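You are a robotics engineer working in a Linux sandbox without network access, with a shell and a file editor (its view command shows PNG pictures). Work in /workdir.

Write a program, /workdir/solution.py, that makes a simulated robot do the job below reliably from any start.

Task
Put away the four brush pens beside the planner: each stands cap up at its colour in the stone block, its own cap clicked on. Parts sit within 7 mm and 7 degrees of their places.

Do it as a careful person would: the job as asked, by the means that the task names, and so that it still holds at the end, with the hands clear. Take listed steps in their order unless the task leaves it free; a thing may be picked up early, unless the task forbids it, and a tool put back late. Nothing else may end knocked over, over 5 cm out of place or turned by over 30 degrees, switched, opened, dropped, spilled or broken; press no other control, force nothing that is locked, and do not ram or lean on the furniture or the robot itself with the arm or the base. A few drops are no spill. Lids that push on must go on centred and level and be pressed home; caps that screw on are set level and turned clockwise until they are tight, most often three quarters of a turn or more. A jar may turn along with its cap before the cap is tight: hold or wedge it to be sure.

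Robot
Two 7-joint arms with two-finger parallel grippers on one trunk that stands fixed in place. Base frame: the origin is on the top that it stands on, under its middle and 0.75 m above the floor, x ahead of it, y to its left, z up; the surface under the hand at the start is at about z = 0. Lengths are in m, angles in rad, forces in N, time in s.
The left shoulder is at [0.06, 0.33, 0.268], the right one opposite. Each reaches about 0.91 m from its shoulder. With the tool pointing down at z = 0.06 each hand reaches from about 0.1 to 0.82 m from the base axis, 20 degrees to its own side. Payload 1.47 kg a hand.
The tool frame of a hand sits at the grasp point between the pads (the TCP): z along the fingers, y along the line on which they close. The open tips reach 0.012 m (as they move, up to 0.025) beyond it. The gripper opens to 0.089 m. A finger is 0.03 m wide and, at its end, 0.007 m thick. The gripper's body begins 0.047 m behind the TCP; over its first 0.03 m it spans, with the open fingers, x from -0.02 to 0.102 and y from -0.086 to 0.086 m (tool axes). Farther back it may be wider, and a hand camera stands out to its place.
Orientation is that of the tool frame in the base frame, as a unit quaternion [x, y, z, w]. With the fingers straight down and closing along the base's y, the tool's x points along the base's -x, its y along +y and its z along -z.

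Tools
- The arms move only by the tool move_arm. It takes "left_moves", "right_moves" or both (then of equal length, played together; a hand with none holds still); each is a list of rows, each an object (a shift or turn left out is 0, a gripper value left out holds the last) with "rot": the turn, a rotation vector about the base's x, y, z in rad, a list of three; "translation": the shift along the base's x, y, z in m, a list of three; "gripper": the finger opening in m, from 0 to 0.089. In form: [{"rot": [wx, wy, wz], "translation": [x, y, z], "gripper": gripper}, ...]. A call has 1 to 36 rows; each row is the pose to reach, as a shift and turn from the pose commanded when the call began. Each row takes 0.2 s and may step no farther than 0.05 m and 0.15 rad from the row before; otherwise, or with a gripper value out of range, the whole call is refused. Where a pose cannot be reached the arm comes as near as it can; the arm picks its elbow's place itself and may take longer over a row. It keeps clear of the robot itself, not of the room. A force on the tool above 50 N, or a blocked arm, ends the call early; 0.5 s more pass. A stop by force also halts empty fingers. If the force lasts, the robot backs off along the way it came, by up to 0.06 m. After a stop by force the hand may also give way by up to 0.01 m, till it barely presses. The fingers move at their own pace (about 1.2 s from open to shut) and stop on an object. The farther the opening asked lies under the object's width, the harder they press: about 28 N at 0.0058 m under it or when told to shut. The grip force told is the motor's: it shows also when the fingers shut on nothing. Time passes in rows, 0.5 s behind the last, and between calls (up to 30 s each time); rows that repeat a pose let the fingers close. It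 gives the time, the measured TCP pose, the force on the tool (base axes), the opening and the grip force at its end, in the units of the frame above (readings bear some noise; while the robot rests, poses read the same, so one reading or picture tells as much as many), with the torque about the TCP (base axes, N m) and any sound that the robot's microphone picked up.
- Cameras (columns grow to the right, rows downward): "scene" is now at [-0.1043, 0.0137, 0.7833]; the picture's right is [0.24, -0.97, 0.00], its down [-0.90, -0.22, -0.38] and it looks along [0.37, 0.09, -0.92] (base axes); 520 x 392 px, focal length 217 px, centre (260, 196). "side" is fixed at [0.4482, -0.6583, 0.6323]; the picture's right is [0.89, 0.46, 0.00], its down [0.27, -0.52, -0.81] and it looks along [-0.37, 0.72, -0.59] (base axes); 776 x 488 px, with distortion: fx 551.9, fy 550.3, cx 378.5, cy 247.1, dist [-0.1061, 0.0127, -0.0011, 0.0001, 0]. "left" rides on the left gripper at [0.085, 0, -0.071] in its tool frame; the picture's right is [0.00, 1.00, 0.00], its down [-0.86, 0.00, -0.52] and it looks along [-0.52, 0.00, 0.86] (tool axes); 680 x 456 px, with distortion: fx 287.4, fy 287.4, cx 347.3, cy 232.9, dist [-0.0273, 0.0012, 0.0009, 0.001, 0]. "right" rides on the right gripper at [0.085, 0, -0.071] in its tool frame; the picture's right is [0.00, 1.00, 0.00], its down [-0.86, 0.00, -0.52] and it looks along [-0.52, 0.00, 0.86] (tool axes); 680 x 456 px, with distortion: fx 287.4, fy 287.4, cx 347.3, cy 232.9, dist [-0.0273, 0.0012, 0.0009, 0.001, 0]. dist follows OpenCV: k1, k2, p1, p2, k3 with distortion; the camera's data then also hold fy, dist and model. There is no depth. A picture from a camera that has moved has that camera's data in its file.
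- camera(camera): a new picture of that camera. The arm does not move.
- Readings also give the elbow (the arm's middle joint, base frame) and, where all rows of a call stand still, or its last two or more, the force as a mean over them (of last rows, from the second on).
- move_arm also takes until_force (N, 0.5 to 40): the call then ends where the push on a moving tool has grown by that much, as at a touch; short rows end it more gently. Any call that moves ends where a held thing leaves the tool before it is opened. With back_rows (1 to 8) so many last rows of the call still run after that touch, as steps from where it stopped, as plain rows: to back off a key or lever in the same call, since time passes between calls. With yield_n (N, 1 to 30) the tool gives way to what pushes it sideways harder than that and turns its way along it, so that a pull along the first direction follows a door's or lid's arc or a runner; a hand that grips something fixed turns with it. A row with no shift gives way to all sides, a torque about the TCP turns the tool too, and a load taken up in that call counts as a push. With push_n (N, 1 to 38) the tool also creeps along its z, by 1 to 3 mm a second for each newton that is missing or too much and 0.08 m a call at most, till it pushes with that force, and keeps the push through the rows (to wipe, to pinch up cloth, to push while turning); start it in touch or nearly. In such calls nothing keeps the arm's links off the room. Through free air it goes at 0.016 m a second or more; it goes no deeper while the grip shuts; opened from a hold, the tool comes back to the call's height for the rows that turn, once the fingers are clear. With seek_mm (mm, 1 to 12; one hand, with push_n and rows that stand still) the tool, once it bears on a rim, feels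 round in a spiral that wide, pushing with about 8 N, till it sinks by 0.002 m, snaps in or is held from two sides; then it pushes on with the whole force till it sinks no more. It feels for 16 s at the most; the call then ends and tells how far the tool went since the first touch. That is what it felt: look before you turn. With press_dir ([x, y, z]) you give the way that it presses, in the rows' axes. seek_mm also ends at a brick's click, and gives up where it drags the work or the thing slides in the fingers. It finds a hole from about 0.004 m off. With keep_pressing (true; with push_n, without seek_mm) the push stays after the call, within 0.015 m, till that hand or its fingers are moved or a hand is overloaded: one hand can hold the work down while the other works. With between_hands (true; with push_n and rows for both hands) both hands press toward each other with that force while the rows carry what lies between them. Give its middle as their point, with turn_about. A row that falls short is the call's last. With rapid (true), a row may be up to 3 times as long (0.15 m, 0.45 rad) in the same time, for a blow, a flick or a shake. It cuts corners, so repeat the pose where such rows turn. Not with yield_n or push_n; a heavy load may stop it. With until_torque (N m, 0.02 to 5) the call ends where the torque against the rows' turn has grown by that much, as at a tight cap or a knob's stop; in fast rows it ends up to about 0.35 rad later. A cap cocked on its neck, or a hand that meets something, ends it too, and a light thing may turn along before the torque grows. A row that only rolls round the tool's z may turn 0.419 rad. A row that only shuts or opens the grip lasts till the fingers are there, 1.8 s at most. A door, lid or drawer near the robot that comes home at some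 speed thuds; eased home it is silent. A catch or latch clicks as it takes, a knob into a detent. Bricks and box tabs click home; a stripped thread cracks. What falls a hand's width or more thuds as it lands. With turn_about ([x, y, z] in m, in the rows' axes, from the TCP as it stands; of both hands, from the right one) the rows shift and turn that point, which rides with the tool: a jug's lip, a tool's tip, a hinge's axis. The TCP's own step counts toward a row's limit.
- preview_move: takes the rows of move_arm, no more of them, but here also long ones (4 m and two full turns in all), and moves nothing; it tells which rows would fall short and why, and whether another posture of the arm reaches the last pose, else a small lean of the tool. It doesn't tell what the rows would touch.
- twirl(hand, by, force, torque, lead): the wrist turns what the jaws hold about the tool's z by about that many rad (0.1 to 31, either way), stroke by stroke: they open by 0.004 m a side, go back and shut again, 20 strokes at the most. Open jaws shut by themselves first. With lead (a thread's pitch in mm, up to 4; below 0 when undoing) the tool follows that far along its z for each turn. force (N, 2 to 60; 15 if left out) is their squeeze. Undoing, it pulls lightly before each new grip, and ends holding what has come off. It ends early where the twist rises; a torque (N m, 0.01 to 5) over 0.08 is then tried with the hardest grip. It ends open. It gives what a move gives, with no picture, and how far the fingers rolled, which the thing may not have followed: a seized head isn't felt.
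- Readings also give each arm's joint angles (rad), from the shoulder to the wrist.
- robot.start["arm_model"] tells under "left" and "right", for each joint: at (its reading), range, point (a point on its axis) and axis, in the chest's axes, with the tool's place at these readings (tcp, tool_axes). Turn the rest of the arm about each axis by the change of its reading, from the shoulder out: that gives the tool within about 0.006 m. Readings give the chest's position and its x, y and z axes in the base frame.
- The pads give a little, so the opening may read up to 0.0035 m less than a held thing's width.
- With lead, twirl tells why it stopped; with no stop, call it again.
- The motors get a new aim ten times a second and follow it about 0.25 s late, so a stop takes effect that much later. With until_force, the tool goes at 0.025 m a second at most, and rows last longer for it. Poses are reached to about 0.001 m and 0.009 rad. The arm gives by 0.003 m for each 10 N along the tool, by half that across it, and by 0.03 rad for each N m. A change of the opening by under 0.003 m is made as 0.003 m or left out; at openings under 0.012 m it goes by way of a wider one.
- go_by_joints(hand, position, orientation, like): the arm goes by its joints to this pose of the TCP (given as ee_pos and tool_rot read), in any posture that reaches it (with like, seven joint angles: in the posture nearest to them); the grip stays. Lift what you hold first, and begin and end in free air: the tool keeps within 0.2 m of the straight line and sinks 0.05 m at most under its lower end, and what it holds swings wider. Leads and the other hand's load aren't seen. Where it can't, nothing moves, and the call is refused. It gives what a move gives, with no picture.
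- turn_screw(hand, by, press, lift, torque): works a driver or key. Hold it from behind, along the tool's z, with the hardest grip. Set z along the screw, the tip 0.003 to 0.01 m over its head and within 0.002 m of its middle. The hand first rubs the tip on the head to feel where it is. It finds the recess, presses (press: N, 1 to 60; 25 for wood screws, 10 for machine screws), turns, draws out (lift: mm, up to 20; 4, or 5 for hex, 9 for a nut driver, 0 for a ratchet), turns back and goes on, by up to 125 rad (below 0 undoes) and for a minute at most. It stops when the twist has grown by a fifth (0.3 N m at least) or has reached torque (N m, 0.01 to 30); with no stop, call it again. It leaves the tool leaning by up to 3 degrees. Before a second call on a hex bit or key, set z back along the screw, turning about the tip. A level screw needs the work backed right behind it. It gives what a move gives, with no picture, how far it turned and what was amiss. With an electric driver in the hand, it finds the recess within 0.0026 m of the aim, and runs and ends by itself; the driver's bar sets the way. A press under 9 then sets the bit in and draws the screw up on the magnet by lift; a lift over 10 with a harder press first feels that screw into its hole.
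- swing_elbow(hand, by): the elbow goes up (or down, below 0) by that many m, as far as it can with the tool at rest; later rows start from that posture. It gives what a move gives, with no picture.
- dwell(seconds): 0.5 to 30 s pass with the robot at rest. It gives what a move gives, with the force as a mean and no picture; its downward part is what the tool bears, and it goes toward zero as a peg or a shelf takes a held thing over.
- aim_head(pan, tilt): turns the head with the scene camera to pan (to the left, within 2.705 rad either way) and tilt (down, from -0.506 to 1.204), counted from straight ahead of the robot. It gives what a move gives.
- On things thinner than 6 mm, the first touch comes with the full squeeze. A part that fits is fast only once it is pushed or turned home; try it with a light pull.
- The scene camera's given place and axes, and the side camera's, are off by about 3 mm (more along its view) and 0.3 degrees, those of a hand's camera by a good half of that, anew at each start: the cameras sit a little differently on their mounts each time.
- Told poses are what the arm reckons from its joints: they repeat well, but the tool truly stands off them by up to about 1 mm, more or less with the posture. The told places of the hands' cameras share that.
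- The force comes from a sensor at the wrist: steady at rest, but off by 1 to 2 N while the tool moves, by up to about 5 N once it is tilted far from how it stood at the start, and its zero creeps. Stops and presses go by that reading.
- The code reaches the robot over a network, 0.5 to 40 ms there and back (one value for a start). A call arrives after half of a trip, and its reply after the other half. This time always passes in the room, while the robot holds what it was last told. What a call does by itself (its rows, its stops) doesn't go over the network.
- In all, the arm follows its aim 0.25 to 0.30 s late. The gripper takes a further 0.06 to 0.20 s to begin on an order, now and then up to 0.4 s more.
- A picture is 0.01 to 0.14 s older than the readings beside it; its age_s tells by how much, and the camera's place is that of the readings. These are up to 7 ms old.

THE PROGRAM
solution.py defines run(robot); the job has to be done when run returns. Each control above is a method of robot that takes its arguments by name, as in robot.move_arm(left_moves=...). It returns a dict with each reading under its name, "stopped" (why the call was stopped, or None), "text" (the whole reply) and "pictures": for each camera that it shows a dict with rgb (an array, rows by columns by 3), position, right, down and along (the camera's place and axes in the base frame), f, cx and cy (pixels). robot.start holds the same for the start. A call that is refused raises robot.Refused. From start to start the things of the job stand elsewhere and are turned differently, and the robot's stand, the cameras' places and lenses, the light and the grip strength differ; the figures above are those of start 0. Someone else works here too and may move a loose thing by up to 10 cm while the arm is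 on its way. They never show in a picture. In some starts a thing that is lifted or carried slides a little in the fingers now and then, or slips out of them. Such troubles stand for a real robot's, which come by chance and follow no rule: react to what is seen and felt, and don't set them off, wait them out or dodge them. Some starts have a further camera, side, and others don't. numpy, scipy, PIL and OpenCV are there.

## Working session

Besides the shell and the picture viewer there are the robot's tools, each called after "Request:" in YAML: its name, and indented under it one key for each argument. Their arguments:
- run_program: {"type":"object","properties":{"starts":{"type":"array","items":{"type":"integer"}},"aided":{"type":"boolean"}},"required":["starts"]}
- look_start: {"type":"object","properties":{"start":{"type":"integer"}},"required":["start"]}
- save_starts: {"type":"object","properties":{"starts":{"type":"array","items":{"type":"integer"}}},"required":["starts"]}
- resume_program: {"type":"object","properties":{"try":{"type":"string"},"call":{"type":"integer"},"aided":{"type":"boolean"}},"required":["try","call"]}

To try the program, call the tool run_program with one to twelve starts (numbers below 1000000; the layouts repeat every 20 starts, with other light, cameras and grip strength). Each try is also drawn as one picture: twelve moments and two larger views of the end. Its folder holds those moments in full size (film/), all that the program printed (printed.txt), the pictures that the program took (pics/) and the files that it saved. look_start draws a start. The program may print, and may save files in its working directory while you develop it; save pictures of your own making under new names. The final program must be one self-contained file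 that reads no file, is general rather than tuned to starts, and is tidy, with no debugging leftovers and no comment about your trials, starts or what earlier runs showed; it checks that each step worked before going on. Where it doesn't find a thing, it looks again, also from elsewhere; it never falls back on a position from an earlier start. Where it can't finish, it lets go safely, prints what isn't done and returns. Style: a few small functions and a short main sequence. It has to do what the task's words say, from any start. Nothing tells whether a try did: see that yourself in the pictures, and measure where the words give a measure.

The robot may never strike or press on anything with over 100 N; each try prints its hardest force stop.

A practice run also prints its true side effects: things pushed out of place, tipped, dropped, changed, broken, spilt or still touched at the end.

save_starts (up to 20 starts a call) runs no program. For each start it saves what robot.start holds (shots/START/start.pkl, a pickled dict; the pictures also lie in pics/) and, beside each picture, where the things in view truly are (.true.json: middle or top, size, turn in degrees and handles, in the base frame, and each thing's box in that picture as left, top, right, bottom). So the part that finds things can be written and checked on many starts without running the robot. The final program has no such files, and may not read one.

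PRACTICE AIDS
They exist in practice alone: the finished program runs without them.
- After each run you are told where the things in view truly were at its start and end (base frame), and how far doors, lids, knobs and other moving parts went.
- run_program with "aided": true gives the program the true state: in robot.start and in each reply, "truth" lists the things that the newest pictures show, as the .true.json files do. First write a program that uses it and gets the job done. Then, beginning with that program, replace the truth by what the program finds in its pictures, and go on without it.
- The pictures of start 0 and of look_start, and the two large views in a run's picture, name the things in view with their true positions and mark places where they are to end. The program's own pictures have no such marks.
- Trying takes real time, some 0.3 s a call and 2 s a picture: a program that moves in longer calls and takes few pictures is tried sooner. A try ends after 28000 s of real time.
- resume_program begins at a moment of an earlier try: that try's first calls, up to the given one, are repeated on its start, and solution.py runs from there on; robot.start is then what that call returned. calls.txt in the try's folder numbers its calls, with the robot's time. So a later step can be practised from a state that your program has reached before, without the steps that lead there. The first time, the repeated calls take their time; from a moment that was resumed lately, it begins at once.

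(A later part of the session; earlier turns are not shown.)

```bash
cd /workdir; ls; wc -l src/*.py; cat src/a_head.py src/b_arm.py
```

```text
__pycache__
base0.py
build.sh
common.py
devlib.py
exp.py
kin0.py
mont.py
pics
runs
shots
sol.py
solution.py
src
start0
t.py
v
vis0.py
   51 src/a_head.py
  138 src/b_arm.py
  315 src/c_see.py
   74 src/d_paths.py
  228 src/e_job.py
   45 src/z_dev.py
  851 total
"""Stand the four brush pens in the stone block, each at its colour, and click their caps on."""
import itertools
from dataclasses import dataclass

import cv2
import numpy as np
from scipy import ndimage
from scipy.optimize import least_squares, linear_sum_assignment
from scipy.spatial.transform import Rotation

UP = np.array([0.0, 0.0, 1.0])

# The things, in m.
BLOCK_TOP = 0.056
HOLE_FLOOR = 0.012
HOLE_ROW = 0.045 * (np.arange(4) - 1.5)
PEN_LENGTH, PEN_RADIUS = 0.179, 0.005
CAP_LENGTH, CAP_RADIUS = 0.048, 0.006
CAPPED_TOP = 0.201

# The hand, in its tool frame.
CAMERA = np.array([0.085, 0.0, -0.071])
GAZE = np.array([-0.52, 0.0, 0.854])
FINGER_REACH = 0.025
WIDE = 0.089


class Trouble(Exception):
    """A step did not work out and has to be tried again."""


def unit(v):
    return v / np.linalg.norm(v, axis=-1, keepdims=True)


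def heading(angle):
    return np.array([np.cos(angle), np.sin(angle), 0.0])


def frame(x, z):
    """Axes (as columns) with x as given and z as near to the given one as may be."""
    x = unit(np.asarray(x, float))
    y = unit(np.cross(z, x))
    return np.column_stack([x, y, np.cross(x, y)])


def pitched(rot, pitch, roll=0.0):
    """Tool axes turned about their y (fingers toward the camera's side), after a roll about their x."""
    return rot @ Rotation.from_euler("XY", [roll, pitch]).as_matrix()


# ---------------------------------------------------------------- the arms

class Hand:
    """One arm: its readings, its moves and a kinematic model to choose postures with."""

    def __init__(self, robot, name):
        self.robot, self.name = robot, name
        model, chest = robot.start["arm_model"][name], np.array(robot.start["chest position"])
        self.zero = np.array(model["at"])
        self.low, self.high = np.array(model["range"]).T
        self.pivots, self.axes = np.array(model["point"]) + chest, unit(np.array(model["axis"]))
        self.tcp = np.array(model["tcp"]) + chest
        self.tool = Rotation.from_matrix(np.transpose(model["tool_axes"])).as_matrix()
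        self.base = self.pivots[0] * [1, 1, 0]
        self.read(robot.start)

    def read(self, reply):
        self.pos = np.array(reply[self.name + "_ee_pos"])
        self.rot = Rotation.from_quat(reply[self.name + "_tool_rot"]).as_matrix()
        self.joints = np.array(reply[self.name + "_joint angles"])
        self.width = reply[self.name + "_width"]
        return reply

    def picture(self):
        return self.robot.camera(camera=self.name)["pictures"][self.name]

    def move(self, pos=None, rot=None, grip=None, step=0.04, **options):
        """Go along a straight line; returns the reply of the last call made."""
        shift = np.zeros(3) if pos is None else pos - self.pos
        turn = np.zeros(3) if rot is None else Rotation.from_matrix(rot @ self.rot.T).as_rotvec()
        count = max(1, int(np.ceil(max(np.linalg.norm(shift) / step, np.linalg.norm(turn) / 0.13))))
        for first in range(0, count, 36):
            rows = [{"translation": (shift * i / count).tolist(), "rot": (turn * i / count).tolist()}
                    for i in range(1, min(36, count - first) + 1)]
            if grip is not None:
                rows[0]["gripper"] = grip
            reply = self.read(self.robot.move_arm(**{self.name + "_moves": rows}, **options))
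            if reply["stopped"]:
                break
        return reply

    def go(self, pos, rot=None, grip=None):
        """A straight move through free air that has to arrive."""
        reply = self.move(pos, rot, grip)
        if reply["stopped"] or np.linalg.norm(self.pos - pos) > 0.008:
            raise Trouble(f"the {self.name} hand fell short: {reply['stopped']}")

    def forward(self, joints):
        """Tool place, tool axes, pivots and joint axes for each row of joint angles."""
        rot, shift = np.tile(np.eye(3), (len(joints), 1, 1)), np.zeros((len(joints), 3))
        pivots, axes = [], []
        for pivot, axis, angle in zip(self.pivots, self.axes, (joints - self.zero).T):
            pivots.append(rot @ pivot + shift)
            axes.append(rot @ axis)
            rot = Rotation.from_rotvec(axes[-1] * angle[:, None]).as_matrix() @ rot
            shift = pivots[-1] - rot @ pivot
        return rot @ self.tcp + shift, rot @ self.tool, np.stack(pivots, 1), np.stack(axes, 1)

    def inverse(self, pos, rot, joints, rounds):
        """Damped least squares from each row of joint angles; also tells which rows arrived."""
        for _ in range(rounds):
            at, turned, pivots, axes = self.forward(joints)
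            error = np.hstack([pos - at, 0.3 * Rotation.from_matrix(rot @ turned.transpose(0, 2, 1)).as_rotvec()])
            jac = np.concatenate([np.cross(axes, at[:, None] - pivots), 0.3 * axes], 2)
            step = (jac @ np.linalg.solve(jac.transpose(0, 2, 1) @ jac + 4e-4 * np.eye(6), error[..., None]))[..., 0]
            step /= np.maximum(1, np.abs(step).max(1, keepdims=True) / 0.4)
            joints = np.clip(joints + step, self.low, self.high)
        return joints, np.linalg.norm(error, axis=1) < 0.002

    def clearance(self, joints, posts, opening, held=0.0):
        """The least gap between the arm, as a string of balls, and the upright posts, for each row of angles."""
        at, rot, pivots, _ = self.forward(joints)
        y = opening / 2
        half = np.array([[0.009, y + 0.003, 0.018, 0.006], [-0.009, y + 0.003, 0.018, 0.006],
                         [0, y + 0.005, 0.003, 0.0095], [0, y + 0.01, -0.022, 0.009], [0, y + 0.022, -0.038, 0.009],
                         [0, 0.65 * y + 0.046, -0.05, 0.011], [0, 0.024, -0.075, 0.03], [held, 0, 0.018, 0.004]])
        tool = np.vstack([half, half * [-1, -1, 1, 1],
                          [[0.087, 0, -0.075, 0.028], [0, 0, -0.12, 0.05], [0, 0, -0.17, 0.045], [0, 0, -0.235, 0.05]]])
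        shoulder, elbow, wrist, flange = pivots[:, 1], pivots[:, 3], pivots[:, 4], pivots[:, 6]
        arm = np.stack([0.3 * shoulder + 0.7 * elbow, elbow, (2 * elbow + wrist) / 3, (elbow + 2 * wrist) / 3,
                        wrist, (wrist + flange) / 2], 1)
        balls = np.concatenate([at[:, None] + tool[:, :3] @ rot.transpose(0, 2, 1), arm], 1)
        radii = np.concatenate([tool[:, 3], [0.07, 0.08, 0.06, 0.055, 0.055, 0.045]])
        beside = np.linalg.norm(balls[:, :, None, :2] - posts[:, :2], axis=-1) - posts[:, 2]
        gaps = np.hypot(np.maximum(beside, 0), np.maximum(balls[..., 2:] - posts[:, 3], 0)).min(-1)
        return (np.minimum(gaps, np.where(radii > 0.02, balls[..., 2], 1)) - radii).min(1)

    def plan(self, paths, posts):
        """Rate paths, each a list of (place, axes, opening). Gives the best rating (above 0 is feasible),
        that path's index, and the joint angles in which to begin it."""
        tries, chance = 16, np.random.default_rng(0)
        places, rots, openings = (np.repeat([[pose[k] for pose in path] for path in paths], tries, 0) for k in range(3))
        joints = chance.uniform([-0.7, -0.5, -0.9, 1.2, -1.2, 0.7, -2.8], [0.7, 0.8, 0.9, 2.8, 1.2, 2.0, 2.8],
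                                (len(places), 7))
        wrists = places[:, -1] - 0.24 * rots[:, -1, :, 2] - self.base
        joints[:, 0] += self.axes[0, 2] * np.arctan2(wrists[:, 1], wrists[:, 0])
        rating = np.ones(len(joints))
        for k in reversed(range(places.shape[1])):
            last = k == places.shape[1] - 1
            joints, arrived = self.inverse(places[:, k], rots[:, k], joints, 40 if last else 12)
            spare = np.minimum(np.minimum(joints - self.low, self.high - joints).min(1), joints[:, 5] - 0.05)
            gap = self.clearance(joints, posts, openings[0, k])
            rating = np.minimum.reduce([rating, np.where(arrived, 1, -1), (spare - 0.03) / 0.3, (gap - 0.003) / 0.04])
            if last:
                slouch = np.abs(joints[:, 2]) + np.abs(joints[:, 4]) / 2
        rating = np.where(rating > 0, rating / (1 + 0.3 * slouch), rating)
        return rating.max(), rating.argmax() // tries, joints[rating.argmax()]

    def travel(self, goal, posts, held=0.0):
        """Swing by the joints into a posture, leaning the arm back midway if that clears the posts better."""
        blend = np.linspace(0, 1, 12)[1:-1, None]

        def gap(via):
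            line = np.vstack([self.joints + blend * (via - self.joints), via, via + blend * (goal - via)])
            return min(self.clearance(line, posts, self.width, held).min(), 0.04)

        vias = [(self.joints + goal) / 2 - [0, lean, 0, bend, 0, 0, 0] for lean in (0, 0.2, 0.4) for bend in (0, 0.3)]
        best = int(np.argmax([gap(via) for via in vias]))
        if gap(vias[best]) < 0.005:
            raise Trouble(f"no clear way for the {self.name} arm")
        for posture in [vias[best], goal] if best else [goal]:
            self.swing(posture)

    def swing(self, goal, splits=2):
        pos, rot, _, _ = self.forward(goal[None])
        try:
            reply = self.read(self.robot.go_by_joints(
                hand=self.name, position=pos[0].tolist(), like=goal.tolist(),
                orientation=Rotation.from_matrix(rot[0]).as_quat().tolist()))
        except self.robot.Refused as refusal:
            if not splits:
                raise Trouble(f"the {self.name} arm cannot swing there: {refusal}")
            self.swing((self.joints + goal) / 2, splits - 1)
            return self.swing(goal, splits - 1)
        if reply["stopped"]:
            raise Trouble(f"the {self.name} arm was stopped: {reply['stopped']}")
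```

```bash
cd /workdir; cat src/c_see.py
```

```text
# ---------------------------------------------------------------- seeing

COLOURS = {"ochre": (160, 115, 35), "sand": (205, 175, 150), "sage": (100, 115, 80), "rose": (150, 100, 105)}
PEN_OUTLINE = np.array([[-0.001, 0.001, 0.03, 0.139, 0.141, 0.153, 0.165, 0.167],  # teal width along a pen
                        [0.0, 0.0086, 0.01, 0.01, 0.0082, 0.008, 0.0045, 0.0]])
CAP_COLLAR = 0.0175  # the teal part at the mouth
SWATCH_OFFSET, SWATCH_HALF = 0.0268, np.array([0.0146, 0.011])


@dataclass(eq=False)
class Rod:
    """A pen or a cap; its axis runs from the butt to the tip, or from the closed end to the mouth."""
    kind: str
    middle: np.ndarray
    axis: np.ndarray
    colour: str = None


@dataclass
class Block:
    middle: np.ndarray  # of the row of holes, on the top
    row: np.ndarray
    holes: dict


def sample(pic, points):
    """The picture's colours at a grid of points in space; black where they are out of view."""
    rel = points - pic["position"]
    depth = np.maximum(rel @ pic["along"], 1e-3)
    x, y = rel @ pic["right"] / depth, rel @ pic["down"] / depth
    k1, k2, p1, p2, k3 = pic.get("dist", np.zeros(5))
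    r2 = np.minimum(x * x + y * y, 4.0)
    radial = 1 + r2 * (k1 + r2 * (k2 + r2 * k3))
    u = pic["f"] * (x * radial + 2 * p1 * x * y + p2 * (r2 + 2 * x * x)) + pic["cx"] - 0.5
    v = pic.get("fy", pic["f"]) * (y * radial + p1 * (r2 + 2 * y * y) + 2 * p2 * x * y) + pic["cy"] - 0.5
    return cv2.remap(pic["rgb"].astype(np.float32), u.astype(np.float32), v.astype(np.float32), cv2.INTER_LINEAR)


def grid(origin, first, along_first, second, along_second):
    """Points of a plane, indexed by the steps along its first and its second direction."""
    return origin + along_first[:, None, None] * first + along_second[None, :, None] * second


def top_view(pic, centre, half, pitch):
    steps = np.arange(-half, half, pitch)
    points = grid(centre, heading(0), steps, heading(np.pi / 2), steps)
    return sample(pic, points), points


def teal(rgb):
    """From 0 to 1: how surely a colour is that of the barrels."""
    excess = (np.minimum(rgb[..., 1], rgb[..., 2]) - rgb[..., 0]) / (rgb.max(-1) + 15)
    return np.clip((excess - 0.07) / 0.09, 0, 1)


def chroma(rgb):
    logs = np.log(np.asarray(rgb, float) + 8)
    return logs - logs.mean(-1, keepdims=True)


def colour_costs(rgb):
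    return np.linalg.norm(chroma(rgb) - chroma(list(COLOURS.values())), axis=1)


def centre_line(pic, middle, axis, side, half, reach=0.008):
    """Shift and turn a line, within the plane of axis and side, onto the middle of the teal band near it."""
    along, across = np.arange(-half, half, 0.001), np.arange(-reach, reach + 1e-6, 0.0004)
    for _ in range(3):
        band = teal(sample(pic, grid(middle, axis, along, side, across)))
        full = band.sum(1) * 0.0004 > 0.004
        if full.sum() < 0.5 * len(along):
            return None
        offsets, stations = band[full] @ across / band[full].sum(1), along[full]
        weights = np.ones(len(stations))
        for _ in range(4):
            slope, offset = np.polyfit(stations, offsets, 1, w=weights)
            weights = 1 / np.hypot(1, (offsets - slope * stations - offset) / 0.0003)
        middle, axis, side = middle + offset * side, unit(axis + slope * side), unit(side - slope * axis)
    return middle, axis


def widths(pic, origin, axis, along, reach=0.007):
    """How wide the teal is at these steps along a line."""
    side = unit(np.cross(axis, origin - pic["position"]))
    return teal(sample(pic, grid(origin, axis, along, side, np.arange(-reach, reach, 0.0004)))).sum(1) * 0.0004


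def match_pen(pic, middle, axis, scales):
    """Slide a pen's outline along a line, either way round; gives the misfit and the best pen."""
    along = np.arange(-0.16, 0.16, 0.001)
    best = np.inf, None
    for way, scale in itertools.product((axis, -axis), scales):
        seen = widths(pic, middle, way, along)
        outline = np.interp(np.arange(-0.012, 0.178, 0.001 / scale), *PEN_OUTLINE)
        runs = np.lib.stride_tricks.sliding_window_view(seen, len(outline))
        gain = np.clip(np.median(runs, axis=1, keepdims=True) / 0.01, 0.6, 1.2)
        misfit = np.abs(runs / gain - outline).mean(1)
        if misfit.min() < best[0]:
            offset = along[misfit.argmin()] + (0.012 + PEN_LENGTH / 2) * scale
            best = misfit.min(), Rod("pen", middle + offset * way, way)
    return best


def pen_at(pic, middle, axis):
    """The uncapped pen that lies free along this line, if there is one."""
    line = centre_line(pic, middle, axis, np.cross(UP, axis), 0.06)
    if line is None:
        return None
    misfit, pen = match_pen(pic, *line, scales=(0.98, 1.02, 1.06, 1.1, 1.14))
    flanks = teal(sample(pic, grid(pen.middle, pen.axis, np.linspace(-0.07, 0.05, 40),
                                   np.cross(UP, pen.axis), np.array([-0.013, 0.013]))))
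    return pen if misfit < 0.0016 and flanks.mean(0).max() < 0.45 else None


def cap_at(pic, collar):
    """The cap whose teal collar is here, if a body of one of the four colours joins it."""
    across = np.arange(-0.012, 0.0121, 0.0005)
    core, left, right = np.abs(across) < 0.0045, across < -0.009, across > 0.009

    def view(angle, along):
        return sample(pic, grid(collar, -heading(angle), along, heading(angle + np.pi / 2), across))

    def stands_out(angle):
        logs = np.log(view(angle, np.arange(0.013, 0.0505, 0.0015)) + 8)
        body = logs[:14, core].mean(1)
        around = [logs[:14, left].mean(1), logs[:14, right].mean(1), logs[-3:, core].mean((0, 1))]
        contrast = [np.median(np.linalg.norm(body - other, axis=1)) for other in around]
        return min(contrast) + 0.2 * np.mean(contrast) - 2 * np.linalg.norm(body.std(0))

    def sharpness(angle):
        logs = np.log(view(angle, np.arange(-0.004, 0.034, 0.001)) + 8)
        return sum(np.square(np.diff(part.mean(0), axis=0)).sum() for part in (logs[:9], logs[16:]))

    rough = max(np.radians(np.arange(0, 360, 5)), key=stands_out)
    if stands_out(rough) < 0.05:
        return None
    angle = max(rough + np.radians(np.arange(-10, 10.1, 0.5)), key=sharpness)
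    body = view(angle, np.arange(0.013, 0.034, 0.001))[:, core].reshape(-1, 3)
    costs = colour_costs(np.median(body, axis=0))
    if costs.min() > 0.35 or teal(body).mean() > 0.2:
        return None
    middle = collar - (CAP_LENGTH - CAP_COLLAR) / 2 * heading(angle)
    return Rod("cap", middle, heading(angle), list(COLOURS)[costs.argmin()])


def longest_line(points):
    """The middle and direction of the narrow band that holds the most of these points."""
    def crowd(angle):
        counts, edges = np.histogram((points - points.mean(0)) @ heading(angle), 200, (-0.2, 0.2))
        counts = np.convolve(counts, np.ones(5), "same")
        return counts.max(), angle, edges[counts.argmax()] + 0.001

    _, angle, offset = max(crowd(angle) for angle in np.radians(np.arange(180)))
    near = np.abs((points - points.mean(0)) @ heading(angle) - offset) < 0.007
    return np.median(points[near], axis=0), heading(angle + np.pi / 2), near


def find_rods(pic, centre, half, pitch=0.001):
    """The loose pens and caps around centre, taken to lie at its height."""
    rgb, points = top_view(pic, centre, half, pitch)
    mask = ndimage.binary_closing(ndimage.gaussian_filter(teal(rgb), 0.0008 / pitch) > 0.5, iterations=2)
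    labels, _ = ndimage.label(mask)
    rods = []
    for label, box in enumerate(ndimage.find_objects(labels), 1):
        blob = points[box][labels[box] == label]
        while 500e-6 < len(blob) * pitch ** 2 < 6000e-6:
            middle, axis, near = longest_line(blob)
            rods.append(pen_at(pic, middle, axis))
            blob = blob[~near]
        if 80e-6 < len(blob) * pitch ** 2 <= 500e-6 and np.linalg.norm(blob.std(0)) < 0.011:
            rods.append(cap_at(pic, blob.mean(0)))
    return [rod for rod in rods if rod is not None]


def block_template(angle, pitch):
    steps = np.arange(-0.11, 0.11 + 1e-6, pitch)
    points = grid(np.zeros(3), heading(0), steps, heading(np.pi / 2), steps)
    along, across = points @ heading(angle), points @ heading(angle - np.pi / 2)
    local = np.abs(along[..., None] - HOLE_ROW).min(-1)
    shade = np.where((np.abs(along) < 0.093) & (np.abs(across - 0.007) < 0.0355), 1.0, 0.5)
    shade[(local < SWATCH_HALF[0]) & (np.abs(across - SWATCH_OFFSET) < SWATCH_HALF[1])] = 0.4
    shade[np.hypot(local, across) < 0.008] = 0.3
    return shade.astype(np.float32), ((np.abs(along) < 0.097) & (np.abs(across - 0.007) < 0.038)).astype(np.float32)


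def fit_swatches(pic, middle, angle):
    """Move the block's pose onto the edges of its swatches; also tells what share of them agrees."""
    steps = np.linspace(-0.8, 0.8, 9)
    sides = [((sign, t), (sign, 0)) for sign in (-1, 1) for t in steps]
    sides += [(spot[::-1], normal[::-1]) for spot, normal in sides]
    spots = np.array([[x, SWATCH_OFFSET] + SWATCH_HALF * spot for x in HOLE_ROW for spot, _ in sides])
    normals = np.array([normal for _ in HOLE_ROW for _, normal in sides])
    for reach in (0.005, 0.003, 0.002):
        axes = np.array([heading(angle), heading(angle - np.pi / 2)])
        arms, outward, steps = spots @ axes, normals @ axes, np.arange(-reach, reach, 0.0002)
        white = sample(pic, (middle + arms)[:, None] + steps[:, None] * outward[:, None]).min(-1)
        rise = ndimage.gaussian_filter1d(white, 3, order=1)
        offsets = steps[rise.argmax(1)]
        rates = np.column_stack([outward[:, :2], np.cross(arms, outward)[:, 2], np.ones(len(spots))])
        fit = least_squares(lambda v: rates @ v - offsets, np.zeros(4), loss="cauchy", f_scale=0.0004,
                            x_scale=[1, 1, 20, 1], gtol=1e-14)
        middle, angle = middle + [*fit.x[:2], 0], angle + fit.x[2]
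    return middle, angle, np.mean((np.abs(fit.fun) < 0.0007) & (rise.max(1) > 0.8))


def find_block(pic, centre, half):
    pitch = 0.002
    rgb, points = top_view(pic, np.array([*centre[:2], BLOCK_TOP]), half + 0.11, pitch)
    white = ndimage.gaussian_filter(rgb.min(-1), 0.7)
    found = []
    for angle in np.radians(np.arange(0, 360, 4)):
        template, mask = block_template(angle, pitch)
        scores = np.nan_to_num(cv2.matchTemplate(white, template, cv2.TM_CCOEFF_NORMED, mask=mask), posinf=0, neginf=0)
        scores[scores > 1] = 0
        peak = np.unravel_index(scores.argmax(), scores.shape)
        found.append((scores.max(), angle, points[tuple(np.array(peak) + len(template) // 2)]))
    fits = [fit_swatches(pic, middle, angle) for _, angle, middle in sorted(found, key=lambda f: -f[0])[:4]]
    middle, angle, agreeing = max(fits, key=lambda fit: fit[2])
    if agreeing < 0.45:
        return None
    row, side = heading(angle), heading(angle - np.pi / 2)
    holes, costs = middle + HOLE_ROW[:, None] * row, []
    for hole in holes:
        patch = sample(pic, grid(hole + SWATCH_OFFSET * side, row, np.linspace(-0.012, 0.012, 13),
                                 side, np.linspace(-0.008, 0.008, 9))).reshape(-1, 3)
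        costs.append(colour_costs(np.median(patch[np.argsort(teal(patch), kind="stable")[:40]], axis=0)))
    order = linear_sum_assignment(costs)[1]
    return Block(middle, row, {list(COLOURS)[k]: hole for k, hole in zip(order, holes)})


def triangulate(pics, points):
    """Where the sight lines from each picture's camera through its point come closest."""
    across = [np.eye(3) - np.outer(ray, ray) for ray in (unit(p - pic["position"]) for pic, p in zip(pics, points))]
    return np.linalg.solve(sum(across), sum(a @ pic["position"] for a, pic in zip(across, pics)))


def stereo_line(pics, lines, near):
    """The line in space that shows as each picture's (point, direction): its point nearest to near, and its axis."""
    normals = np.array([unit(np.cross(point - pic["position"], axis)) for pic, (point, axis) in zip(pics, lines)])
    axis = unit(np.cross(*normals))
    axis *= np.sign(axis @ lines[0][1])
    levels = [normal @ pic["position"] for normal, pic in zip(normals, pics)]
    return np.linalg.solve(np.vstack([normals, axis]), [*levels, axis @ near]), axis


def stereo_rod(pics, rods):
    """One rod in space from how it shows in two pictures."""
    if rods[0].kind == "cap":
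        collars = [rod.middle + (CAP_LENGTH - CAP_COLLAR) / 2 * rod.axis for rod in rods]
        middle = triangulate(pics, collars) - (CAP_LENGTH - CAP_COLLAR) / 2 * rods[0].axis
        return Rod("cap", middle, unit(rods[0].axis + rods[1].axis), rods[0].colour)
    middle, axis = stereo_line(pics, [(rod.middle, rod.axis) for rod in rods], rods[0].middle)
    return match_pen(pics[0], middle, axis, scales=(1.0,))[1]


def pen_colour_costs(pic, pen):
    """How badly each of the four colours fits the dots on a pen's barrel."""
    toward = unit(np.cross(pen.axis, np.cross(pic["position"] - pen.middle, pen.axis)))
    butt = pen.middle - PEN_LENGTH / 2 * pen.axis + 0.004 * toward
    patch = sample(pic, grid(butt, pen.axis, np.arange(0.027, 0.066, 0.0003),
                             np.cross(toward, pen.axis), np.arange(-0.003, 0.0031, 0.0003)))
    barrel = np.percentile(patch, 30, axis=0)
    extra = (patch - barrel).reshape(-1, 3)
    dots = extra[np.argsort(-extra[:, 0])[:len(extra) // 12]].mean(0)
    return np.linalg.norm(unit(dots) - unit(np.array(list(COLOURS.values())) - [45.0, 80.0, 85.0]), axis=1)


def held_pen(pic, hand, pen):
    """The pen in the tool frame, from where its two ends show; pen is how it was last known to sit there."""
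    line = centre_line(pic, hand.pos + hand.rot @ (pen.middle + 0.04 * pen.axis), hand.rot @ pen.axis,
                       hand.rot[:, 1], 0.025)
    if line is None:
        return None
    side = hand.rot[:, 1] @ (line[0] - hand.pos)
    pivot = pen.middle - pen.axis * pen.middle[0] / pen.axis[0]
    pivot[1] = side
    along = np.arange(-0.13, 0.1, 0.0004)
    seen = widths(pic, hand.pos + hand.rot @ pivot, hand.rot @ pen.axis, along, reach=0.0025) > 0.0025
    labels, count = ndimage.label(ndimage.binary_closing(seen, np.ones(8)))
    runs = [along[run] for run, in ndimage.find_objects(labels) if run.stop - run.start > 25]
    if not runs or not 0.13 < runs[-1][-1] - runs[0][0] < 0.21:
        return None
    ends = [pivot + s * pen.axis for s in (runs[0][0], runs[-1][-1])]
    return seat_rod("pen", pivot, ends, [(-PEN_LENGTH / 2, -0.0043), (0.166 - PEN_LENGTH / 2, -0.002)])


def seat_rod(kind, pivot, sights, marks):
    """Slide and turn a rod through the pivot, between the pads, till its marks (along, outward) lie on the sights."""
    def pose(v):
        return pivot + v[0] * pitched(np.eye(3), v[1])[:, 0], pitched(np.eye(3), v[1])

    def misses(v):
        middle, rot = pose(v)
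        return [np.cross(unit(sight - CAMERA), middle + rot @ [along, 0, out] - CAMERA)[1] * 1e3
                for sight, (along, out) in zip(sights, marks)]

    middle, rot = pose(least_squares(misses, [0.0, 0.0]).x)
    return Rod(kind, middle, rot[:, 0])


def held_cap(pic, hand, cap):
    """The cap in the tool frame, from where its ends show; cap is how it was last known to sit there."""
    line = centre_line(pic, hand.pos + hand.rot @ (cap.middle + 0.018 * cap.axis), hand.rot @ cap.axis,
                       hand.rot[:, 1], 0.008, reach=0.01)
    if line is None:
        return None
    return Rod("cap", np.array([cap.middle[0], hand.rot[:, 1] @ (line[0] - hand.pos), cap.middle[2]]), cap.axis)


def upright_line(pic, hole, low, high):
    """How the pen that stands in this hole shows between two heights: a point and a direction."""
    middle = np.array([*hole[:2], (low + high) / 2])
    return centre_line(pic, middle, UP, unit(np.cross(UP, middle - pic["position"])), (high - low) / 2, reach=0.013)
```

```bash
cd /workdir; cat src/d_paths.py src/e_job.py src/z_dev.py; cat build.sh devlib.py mont.py vis0.py
```

```text
# ---------------------------------------------------------------- paths

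FIXED_POSTS = [[0, 0, 0.055, 0.14], [-0.03, 0, 0.035, 0.9], [1.58, 0, 1.0, 0.16]]  # x, y, radius, top


@dataclass
class Grip:
    lean: float
    roll: float
    opening: float
    merit: float


GRIPS = [Grip(0, 0, 0.027, 1.0), Grip(-0.2, 0, 0.027, 0.4), Grip(0.2, 0, 0.027, 0.4)]
GRIPS += [Grip(lean, roll, 0.022, 0.15) for lean in (0, -0.2, 0.2) for roll in (-0.13, 0.13)]


def posts_of(block):
    side = np.cross(block.row, UP)
    centre = block.middle + 0.007 * side
    posts = [[*(centre + s * block.row)[:2], 0.036, BLOCK_TOP] for s in np.linspace(-0.06, 0.06, 5)]
    return posts + [[*(centre + s * block.row + t * side)[:2], 0.012, BLOCK_TOP]
                    for s in (-0.083, 0.083) for t in (-0.026, 0.026)]


def facing(target, rot, distance):
    """The tool's place at which its camera sees the target a little above the fingers."""
    return target - rot @ (CAMERA + distance * unit(GAZE + [0.12, 0, 0.07]))


def grasp_pose(rod, grip):
    """Tool place and axes that take a rod by the fingers' ends, just above what it lies on."""
    rot = pitched(frame(rod.axis, -UP), grip.lean, grip.roll)
    radius, shift = (PEN_RADIUS, 0.0) if rod.kind == "pen" else (CAP_RADIUS, -0.004)
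    raised = 0.0007 + 0.015 * abs(grip.lean) + (grip.opening / 2 + 0.008) * abs(grip.roll)
    return rod.middle + shift * rod.axis - (FINGER_REACH - radius + raised) * rot[:, 2], rot


def grasp_path(hand, rod, grip, aside):
    """Entry, on the way, side look, look, halfway down, grasp."""
    pos, rot = grasp_pose(rod, grip)
    look = pos + 0.085 * UP
    out = (look - hand.base) * [1, 1, 0]
    entry = hand.base + unit(out) * np.clip(np.linalg.norm(out), 0.24, 0.6) + 0.28 * UP
    return [(entry, rot, WIDE), ((entry + look) / 2, rot, WIDE), (look + aside * rot[:, 1], rot, WIDE),
            (look, rot, WIDE), ((look + pos) / 2, rot, grip.opening), (pos, rot, grip.opening)]


def upright_pose(held, angle, end):
    """Tool place and axes, facing this way, at which a held pen has its butt, or a cap its mouth, down at end."""
    way, length = (1, PEN_LENGTH) if held.kind == "pen" else (-1, CAP_LENGTH)
    rot = frame(way * UP, heading(angle)) @ frame(held.axis, UP).T
    return end + length / 2 * UP - rot @ held.middle, rot


def pen_path(block, hole, held, angle):
    """Look at the block, on the way, ready, backed off, above the hole, in the hole."""
    above, rot = upright_pose(held, angle, hole + 0.01 * UP)
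    tilted = pitched(frame(UP, heading(angle)), -np.pi / 4)
    look, ready = facing(block.middle, tilted, 0.33), above + 0.06 * UP - 0.04 * heading(angle)
    return [(look, tilted, 0.01), ((look + ready) / 2, pitched(rot, -np.pi / 8), 0.01), (ready, rot, 0.02),
            (above - 0.02 * UP - 0.025 * heading(angle), rot, 0.02), (above, rot, 0.02), (above - 0.04 * UP, rot, 0.02)]


def cap_path(block, hole, held, angle):
    """Look at the block, on the way, the two looks at the pen, above the tip, pressed home."""
    home, rot = upright_pose(held, angle, np.array([*hole[:2], CAPPED_TOP - CAP_LENGTH]))
    tilted = frame(-heading(angle), -UP)
    look, ready = facing(block.middle, tilted, 0.33), home + 0.035 * UP - 0.045 * heading(angle)
    return [(look, tilted, 0.013), ((look + ready) / 2, pitched(rot, np.pi / 4), 0.013),
            (ready - 0.02 * rot[:, 1], rot, 0.013), (ready + 0.02 * rot[:, 1], rot, 0.013),
            (home + 0.05 * UP, rot, 0.022), (home, rot, 0.022)]


# ---------------------------------------------------------------- the job

WORK_MIDDLE = np.array([0.3, 0.0, 0.0055])
LOOKOUTS = [(0.36, 0.2), (0.36, -0.2), (0.3, 0.02), (0.42, 0.4), (0.42, -0.4), (0.5, -0.02)]


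def nearest(rods, like, within):
    """The rod of the same kind that lies nearest to a given one, if it is near enough."""
    rods = [rod for rod in rods if rod.kind == like.kind and np.linalg.norm(rod.middle - like.middle) < within]
    return min(rods, key=lambda rod: np.linalg.norm(rod.middle - like.middle), default=None)


def in_tool(hand, rod):
    return Rod(rod.kind, (rod.middle - hand.pos) @ hand.rot, rod.axis @ hand.rot, rod.colour)


class Job:
    def __init__(self, robot):
        self.hands = [Hand(robot, "left"), Hand(robot, "right")]
        self.block, self.loose, self.standing, self.capped = None, [], [], []

    def posts(self, but=None):
        """All that an arm has to keep clear of, as upright cylinders."""
        posts = FIXED_POSTS + [[*hand.base[:2], 0.06, 0.3] for hand in self.hands]
        if self.block:
            posts += posts_of(self.block)
            posts += [[*self.block.holes[colour][:2], 0.007, CAPPED_TOP] for colour in self.standing if colour != but]
        return np.array(posts)

    def send(self, hand, pos, rot):
        rating, _, joints = hand.plan([[(pos, rot, hand.width)]], self.posts())
        if rating <= 0:
            raise Trouble(f"the {hand.name} hand cannot reach {pos.round(2)}")
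        hand.travel(joints, self.posts())

    def park(self, hand):
        outward = heading(np.sign(hand.base[1]) * 1.1)
        spot = hand.base + 0.36 * outward + 0.34 * UP
        if np.linalg.norm(hand.pos - spot) > 0.02:
            self.send(hand, spot, frame(-heading(0), -UP))

    def call_on(self, hand):
        """Give one hand the desk to itself."""
        for other in self.hands:
            if other is not hand:
                self.park(other)

    # ---- finding

    def overlook(self, spot):
        """Look down on the desk from above a spot, and note the block and the loose things."""
        hand = self.hands[int(spot[1] < 0)]
        self.call_on(hand)
        rot = pitched(frame(-heading(0), -UP), 0.5)
        self.send(hand, np.array([*spot, 0.44]) - rot @ CAMERA, rot)
        pic = hand.picture()
        self.block = find_block(pic, WORK_MIDDLE, 0.36) or self.block
        for rod in find_rods(pic, WORK_MIDDLE, 0.6):
            if nearest(self.loose, rod, 0.025) is None:
                self.loose.append(rod)

    def survey(self):
        self.loose = []
        for count, spot in enumerate(LOOKOUTS, 1):
            self.overlook(spot)
            kinds = [rod.kind for rod in self.loose]
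            if (count > 1 and self.block and kinds.count("pen") >= 4 - len(self.standing)
                    and kinds.count("cap") >= 4 - len(self.capped)):
                return

    def choose_grasp(self, rod):
        options = []
        for grip, hand in itertools.product(GRIPS, self.hands):
            if options and max(option[0] for option in options) >= 0.7 * grip.merit:
                break
            asides = (-0.04, 0.04)
            rating, index, joints = hand.plan([grasp_path(hand, rod, grip, aside) for aside in asides], self.posts())
            options.append((rating * grip.merit, hand, grip, asides[index], joints))
        rating, *choice = max(options, key=lambda option: option[0])
        if rating <= 0:
            raise Trouble(f"no hand can take the {rod.kind} at {rod.middle.round(2)}")
        return choice

    def inspect(self, rod):
        """Bring a hand over a rod, following it if it has moved, and measure it from two places."""
        for _ in range(4):
            hand, grip, aside, joints = self.choose_grasp(rod)
            entry, _, side, look, _, _ = grasp_path(hand, rod, grip, aside)
            self.call_on(hand)
            hand.travel(joints, self.posts())
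            pics, views = [], []
            for pos, rot, opening in (side, look):
                hand.go(pos, rot, opening)
                pics.insert(0, hand.picture())
                views.insert(0, nearest(find_rods(pics[0], rod.middle, 0.22, 0.0007), rod, 0.12))
            if None not in views and np.linalg.norm(views[0].middle - views[1].middle) < 0.015:
                found = stereo_rod(pics, views)
                settled = np.linalg.norm(found.middle - rod.middle) < 0.03 and found.axis @ rod.axis > 0.97
                rod.middle, rod.axis = found.middle, found.axis
                if settled:
                    return hand, grip, entry, pics, found
            elif views[0] is None:
                hand.go(*entry)
                break
            hand.go(*entry)
        raise Trouble(f"the {rod.kind} is not where it was")

    def read_pens(self):
        """Tell the pens' colours by their dots."""
        pens, costs = [rod for rod in self.loose if rod.kind == "pen"], []
        for pen in pens:
            hand, _, entry, pics, _ = self.inspect(pen)
            costs.append(sum(pen_colour_costs(pic, pen) for pic in pics))
            hand.go(*entry)
        wanted = [k for k, colour in enumerate(COLOURS) if colour not in self.standing]
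        for i, k in zip(*linear_sum_assignment(np.array(costs)[:, wanted])):
            pens[i].colour = list(COLOURS)[wanted[k]]

    # ---- handling

    def pick(self, rod):
        """Take a rod off the desk; gives the hand and how the rod sits in it."""
        hand, grip, entry, _, _ = self.inspect(rod)
        if rod.middle[2] < 0.0095:
            rod.middle[2] = PEN_RADIUS if rod.kind == "pen" else CAP_RADIUS
            rod.axis = unit(rod.axis * [1, 1, 0])
        pos, rot = grasp_pose(rod, grip)
        hand.go(pos + 0.05 * UP, rot, grip.opening)
        hand.go(pos + 0.018 * UP, rot)
        if hand.move(pos - 0.002 * UP, rot, step=0.0015, until_force=2.5)["stopped"]:
            hand.move(hand.pos + 0.0005 * UP)
        hand.move(grip=0.0)
        held = in_tool(hand, rod)
        hand.go(pos + 0.085 * UP)
        hand.go(entry[0])
        if not 0.007 < hand.width < 0.016:
            raise Trouble(f"the {rod.kind} is not in the fingers")
        return hand, held

    def approach(self, hand, held, make_path):
        """Carry a rod to the block, find the block anew and turn the rod upright in front of its hole."""
        colour, angles = held.colour, np.radians(np.arange(90, 300, 10))
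        paths = [make_path(self.block, self.block.holes[colour], held, angle) for angle in angles]
        rating, index, joints = hand.plan(paths, self.posts(but=colour))
        if rating <= 0:
            raise Trouble(f"the {hand.name} hand cannot reach the {colour} hole")
        hand.travel(joints, self.posts(), held=0.09 if held.kind == "pen" else 0.03)
        block = find_block(hand.picture(), self.block.middle, 0.12)
        if block is None:
            raise Trouble("the block is not where it was")
        self.block = block
        path = make_path(block, block.holes[colour], held, angles[index])
        hand.go(*path[2][:2])
        return path, angles[index]

    def stand(self, pen):
        hand, held = self.pick(pen)
        path, angle = self.approach(hand, held, pen_path)
        hole = self.block.holes[pen.colour]
        for height in (0.008, 0.006):
            held = held_pen(hand.picture(), hand, held)
            if held is None:
                raise Trouble("the pen is not in the fingers")
            hand.go(*upright_pose(held, angle, hole + height * UP))
        top = hand.pos - 0.006 * UP
        for _ in range(3):
            if not hand.move(hand.pos * [1, 1, 0] + (top[2] - 0.03) * UP, step=0.002, until_force=3)["stopped"]:
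                break
        if top[2] - hand.pos[2] < 0.005:
            raise Trouble("the pen does not enter its hole")
        hand.move(grip=0.02)
        hand.go(hand.pos - 0.025 * heading(angle))
        hand.go(hand.pos + 0.06 * UP - 0.02 * heading(angle))
        self.standing.append(pen.colour)
        self.loose.remove(pen)
        hand.picture()
        hand.go(*path[0][:2])

    def cap(self, cap):
        hand, held = self.pick(cap)
        path, angle = self.approach(hand, held, cap_path)
        hole, pics = self.block.holes[cap.colour], [hand.picture()]
        hand.go(*path[3][:2])
        pics.append(hand.picture())
        lines = [upright_line(pic, hole, 0.115, 0.165) for pic in pics]
        if None in lines:
            raise Trouble("the pen is not in its hole")
        point, axis = stereo_line(pics, lines, np.array([*hole[:2], 0.14]))
        tip = hole + (point - hole) * (HOLE_FLOOR + PEN_LENGTH - 0.034) / (point[2] - 0.034)
        tip[2] = HOLE_FLOOR + PEN_LENGTH
        held = held_cap(pics[1], hand, held)
        if held is None:
            raise Trouble("the cap is not in the fingers")
        above, rot = upright_pose(held, angle, tip + 0.008 * UP)
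        hand.go(above - 0.03 * heading(angle), rot)
        hand.go(above, rot)
        hand.picture()
        hand.move(above - 0.04 * UP, step=0.004, until_force=4)
        for force in (12, 18):
            if "snap" in hand.move(hand.pos - 0.014 * UP, step=0.0015, until_force=force)["text"]:
                break
        else:
            raise Trouble("the cap did not click")
        hand.move(grip=0.022)
        hand.go(hand.pos - 0.04 * heading(angle))
        self.capped.append(cap.colour)
        self.loose.remove(cap)
        hand.picture()
        hand.go(*path[0][:2])

    def crowding(self, colour):
        """How near the loose things of a colour lie to the other colours' holes."""
        return min(np.linalg.norm(rod.middle - hole) for rod in self.loose if rod.colour == colour
                   for other, hole in self.block.holes.items() if other != colour)

    def find(self, kind, colour):
        return next(rod for rod in self.loose if (rod.kind, rod.colour) == (kind, colour))


def run(robot):
    job = Job(robot)
    job.survey()
    job.read_pens()
    for colour in sorted(COLOURS, key=job.crowding):
        job.stand(job.find("pen", colour))
        job.cap(job.find("cap", colour))
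    for hand in job.hands:
        job.park(hand)


# ======== dev only
import sys, pickle, traceback
np.set_printoptions(precision=4, suppress=True, linewidth=200)
LOG = []
def _truth(o):
    t = o.get('truth')
    if isinstance(t, dict): t = t['things']
    return {x['name']: x for x in t if 'brush pen' in x['name'] or 'pen cap' in x['name'] or 'block' in x['name']} if t else None
class Recorder:
    def __init__(s, robot): s._r = robot; s.start = robot.start; s.Refused = robot.Refused; s.n = 0
    def __getattr__(s, name):
        f = getattr(s._r, name)
        def call(**kw):
            fr = sys._getframe(1); st = []
            while fr: st.append(fr.f_code.co_name); fr = fr.f_back
            e = dict(call=name, stack=[x for x in st[::-1] if not x.startswith(('_', '<', 'run'))], kw={k: v for k, v in kw.items() if 'moves' not in k})
            e['hand'] = kw.get('hand') or kw.get('camera') or ('left' if 'left_moves' in kw else 'right')
            try: o = f(**kw)
            except s.Refused as r:
                e['refused'] = str(r); LOG.append(e); raise
            s.n += 1; e['n'] = s.n
            e['reply'] = {k: v for k, v in o.items() if k != 'truth'}; e['truth'] = _truth(o); LOG.append(e)
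            return o
        return call
def _wrap(name):
    f = globals()[name]
    def g(*a, **k):
        r = f(*a, **k)
        def plain(x):
            if isinstance(x, (Rod, Block)): return {k: (v.copy() if hasattr(v, 'copy') else v) for k, v in vars(x).items()}
            if isinstance(x, Hand): return dict(pos=x.pos.copy(), rot=x.rot.copy(), width=x.width, name=x.name)
            if isinstance(x, (list, tuple)): return [plain(y) for y in x]
            return x
        LOG.append(dict(fn=name, args=plain(a), kwargs=k, result=plain(r))); return r
    globals()[name] = g
for _n in ['find_rods', 'find_block', 'stereo_rod', 'pen_colour_costs', 'held_pen', 'held_cap', 'upright_line', 'stereo_line', 'in_tool']:
    if _n in globals(): _wrap(_n)
_run = run
def run(robot):
    LOG.append(dict(call='start', stack=[], truth=_truth(robot.start), reply={k: v for k, v in robot.start.items() if k not in ('truth', 'pictures')}))
    try: _run(Recorder(robot))
    except Exception: print(traceback.format_exc()[-700:])
    finally: pickle.dump(LOG, open('log.pkl', 'wb'))
#!/bin/bash
cd /workdir
cat src/a_head.py src/b_arm.py src/c_see.py src/d_paths.py src/e_job.py > sol.py
cp sol.py solution.py
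if [ "$1" = dev ]; then cat src/z_dev.py >> solution.py; fi
python3 -m py_compile solution.py && wc -l solution.py
import pickle,json,glob,time
import numpy as np
np.set_printoptions(precision=4,suppress=True,linewidth=200)
class FakeRobot:
    def __init__(s,n): s.start=pickle.load(open(f'shots/{n}/start.pkl','rb'))
def start_truth(n):
    T={}
    for f in glob.glob(f'shots/{n}/pics/*.true.json'):
        for t in json.load(open(f))['things']: T[t['name']]=t
    return T
def true_world(T):
    b=T['stone pen block']; y=np.radians(b['yaw']); row=heading(y); mid=np.array(b['centre'])-0.007*np.cross(row,UP); mid[2]=BLOCK_TOP
    block=Block(mid,row,{c:mid+x*row for c,x in zip(COLOURS,HOLE_ROW)}); rods=[]
    for c in COLOURS:
        for kind,n in [('pen',c+' brush pen'),('cap',c+' pen cap')]:
            if n not in T: continue
            t=T[n]; ax=heading(np.radians(t['yaw']+90)); m=np.array(t['centre'])
            if kind=='pen':
                if ax@(np.array(T['sage pen cap']['centre'])+[.1,0,0]-m)<0: ax=-ax
                el=np.radians(abs(90-t['tilt'])); ax=ax*np.cos(el)+UP*np.sin(el)
            rods.append(Rod(kind,m,ax,c))
    return block,rods
import sys,pickle,cv2,numpy as np
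P=pickle.load(open(sys.argv[1],'rb')); keys=sys.argv[2].split(',') if len(sys.argv)>2 else list(P)
cols=int(sys.argv[3]) if len(sys.argv)>3 else 2; sc=float(sys.argv[4]) if len(sys.argv)>4 else 1
a=[]
for k in keys:
    im=cv2.resize(P[k]['rgb'][...,::-1],(int(680*sc),int(456*sc)),interpolation=cv2.INTER_AREA); cv2.putText(im,k,(5,20),0,.7,(0,0,255),2); a.append(im)
while len(a)%cols: a.append(a[0]*0)
cv2.imwrite('v/a.png',np.vstack([np.hstack(a[i:i+cols]) for i in range(0,len(a),cols)]))
import numpy as np, cv2
def project(pic,P):
    P=np.asarray(P,float)-pic['position']
    z=P@pic['along']; x=P@pic['right']/z; y=P@pic['down']/z
    k1,k2,p1,p2,k3=pic.get('dist',np.zeros(5)); r2=x*x+y*y; s=1+k1*r2+k2*r2**2+k3*r2**3
    u=x*s+2*p1*x*y+p2*(r2+2*x*x); v=y*s+p1*(r2+2*y*y)+2*p2*x*y
    return np.stack([pic['f']*u+pic['cx'],pic.get('fy',pic['f'])*v+pic['cy']],-1)
def warp(pic,o,a,b,w,h,res):
    X,Y=np.meshgrid((np.arange(w)-w/2+.5)*res,(np.arange(h)-h/2+.5)*res)
    uv=project(pic,np.array(o)+X[...,None]*np.array(a)+Y[...,None]*np.array(b)).astype(np.float32)
    return cv2.remap(pic['rgb'],uv[...,0]-.5,uv[...,1]-.5,cv2.INTER_CUBIC)
def grid(im,step):
    im=im.copy(); h,w=im.shape[:2]
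    for x in range((w//2)%step,w,step): im[:8,x]=(255,0,0); im[h//2-2:h//2+2,x]=(255,0,0)
    for y in range((h//2)%step,h,step): im[y,:8]=(255,0,0); im[y,w//2-2:w//2+2]=(255,0,0)
    return im
```

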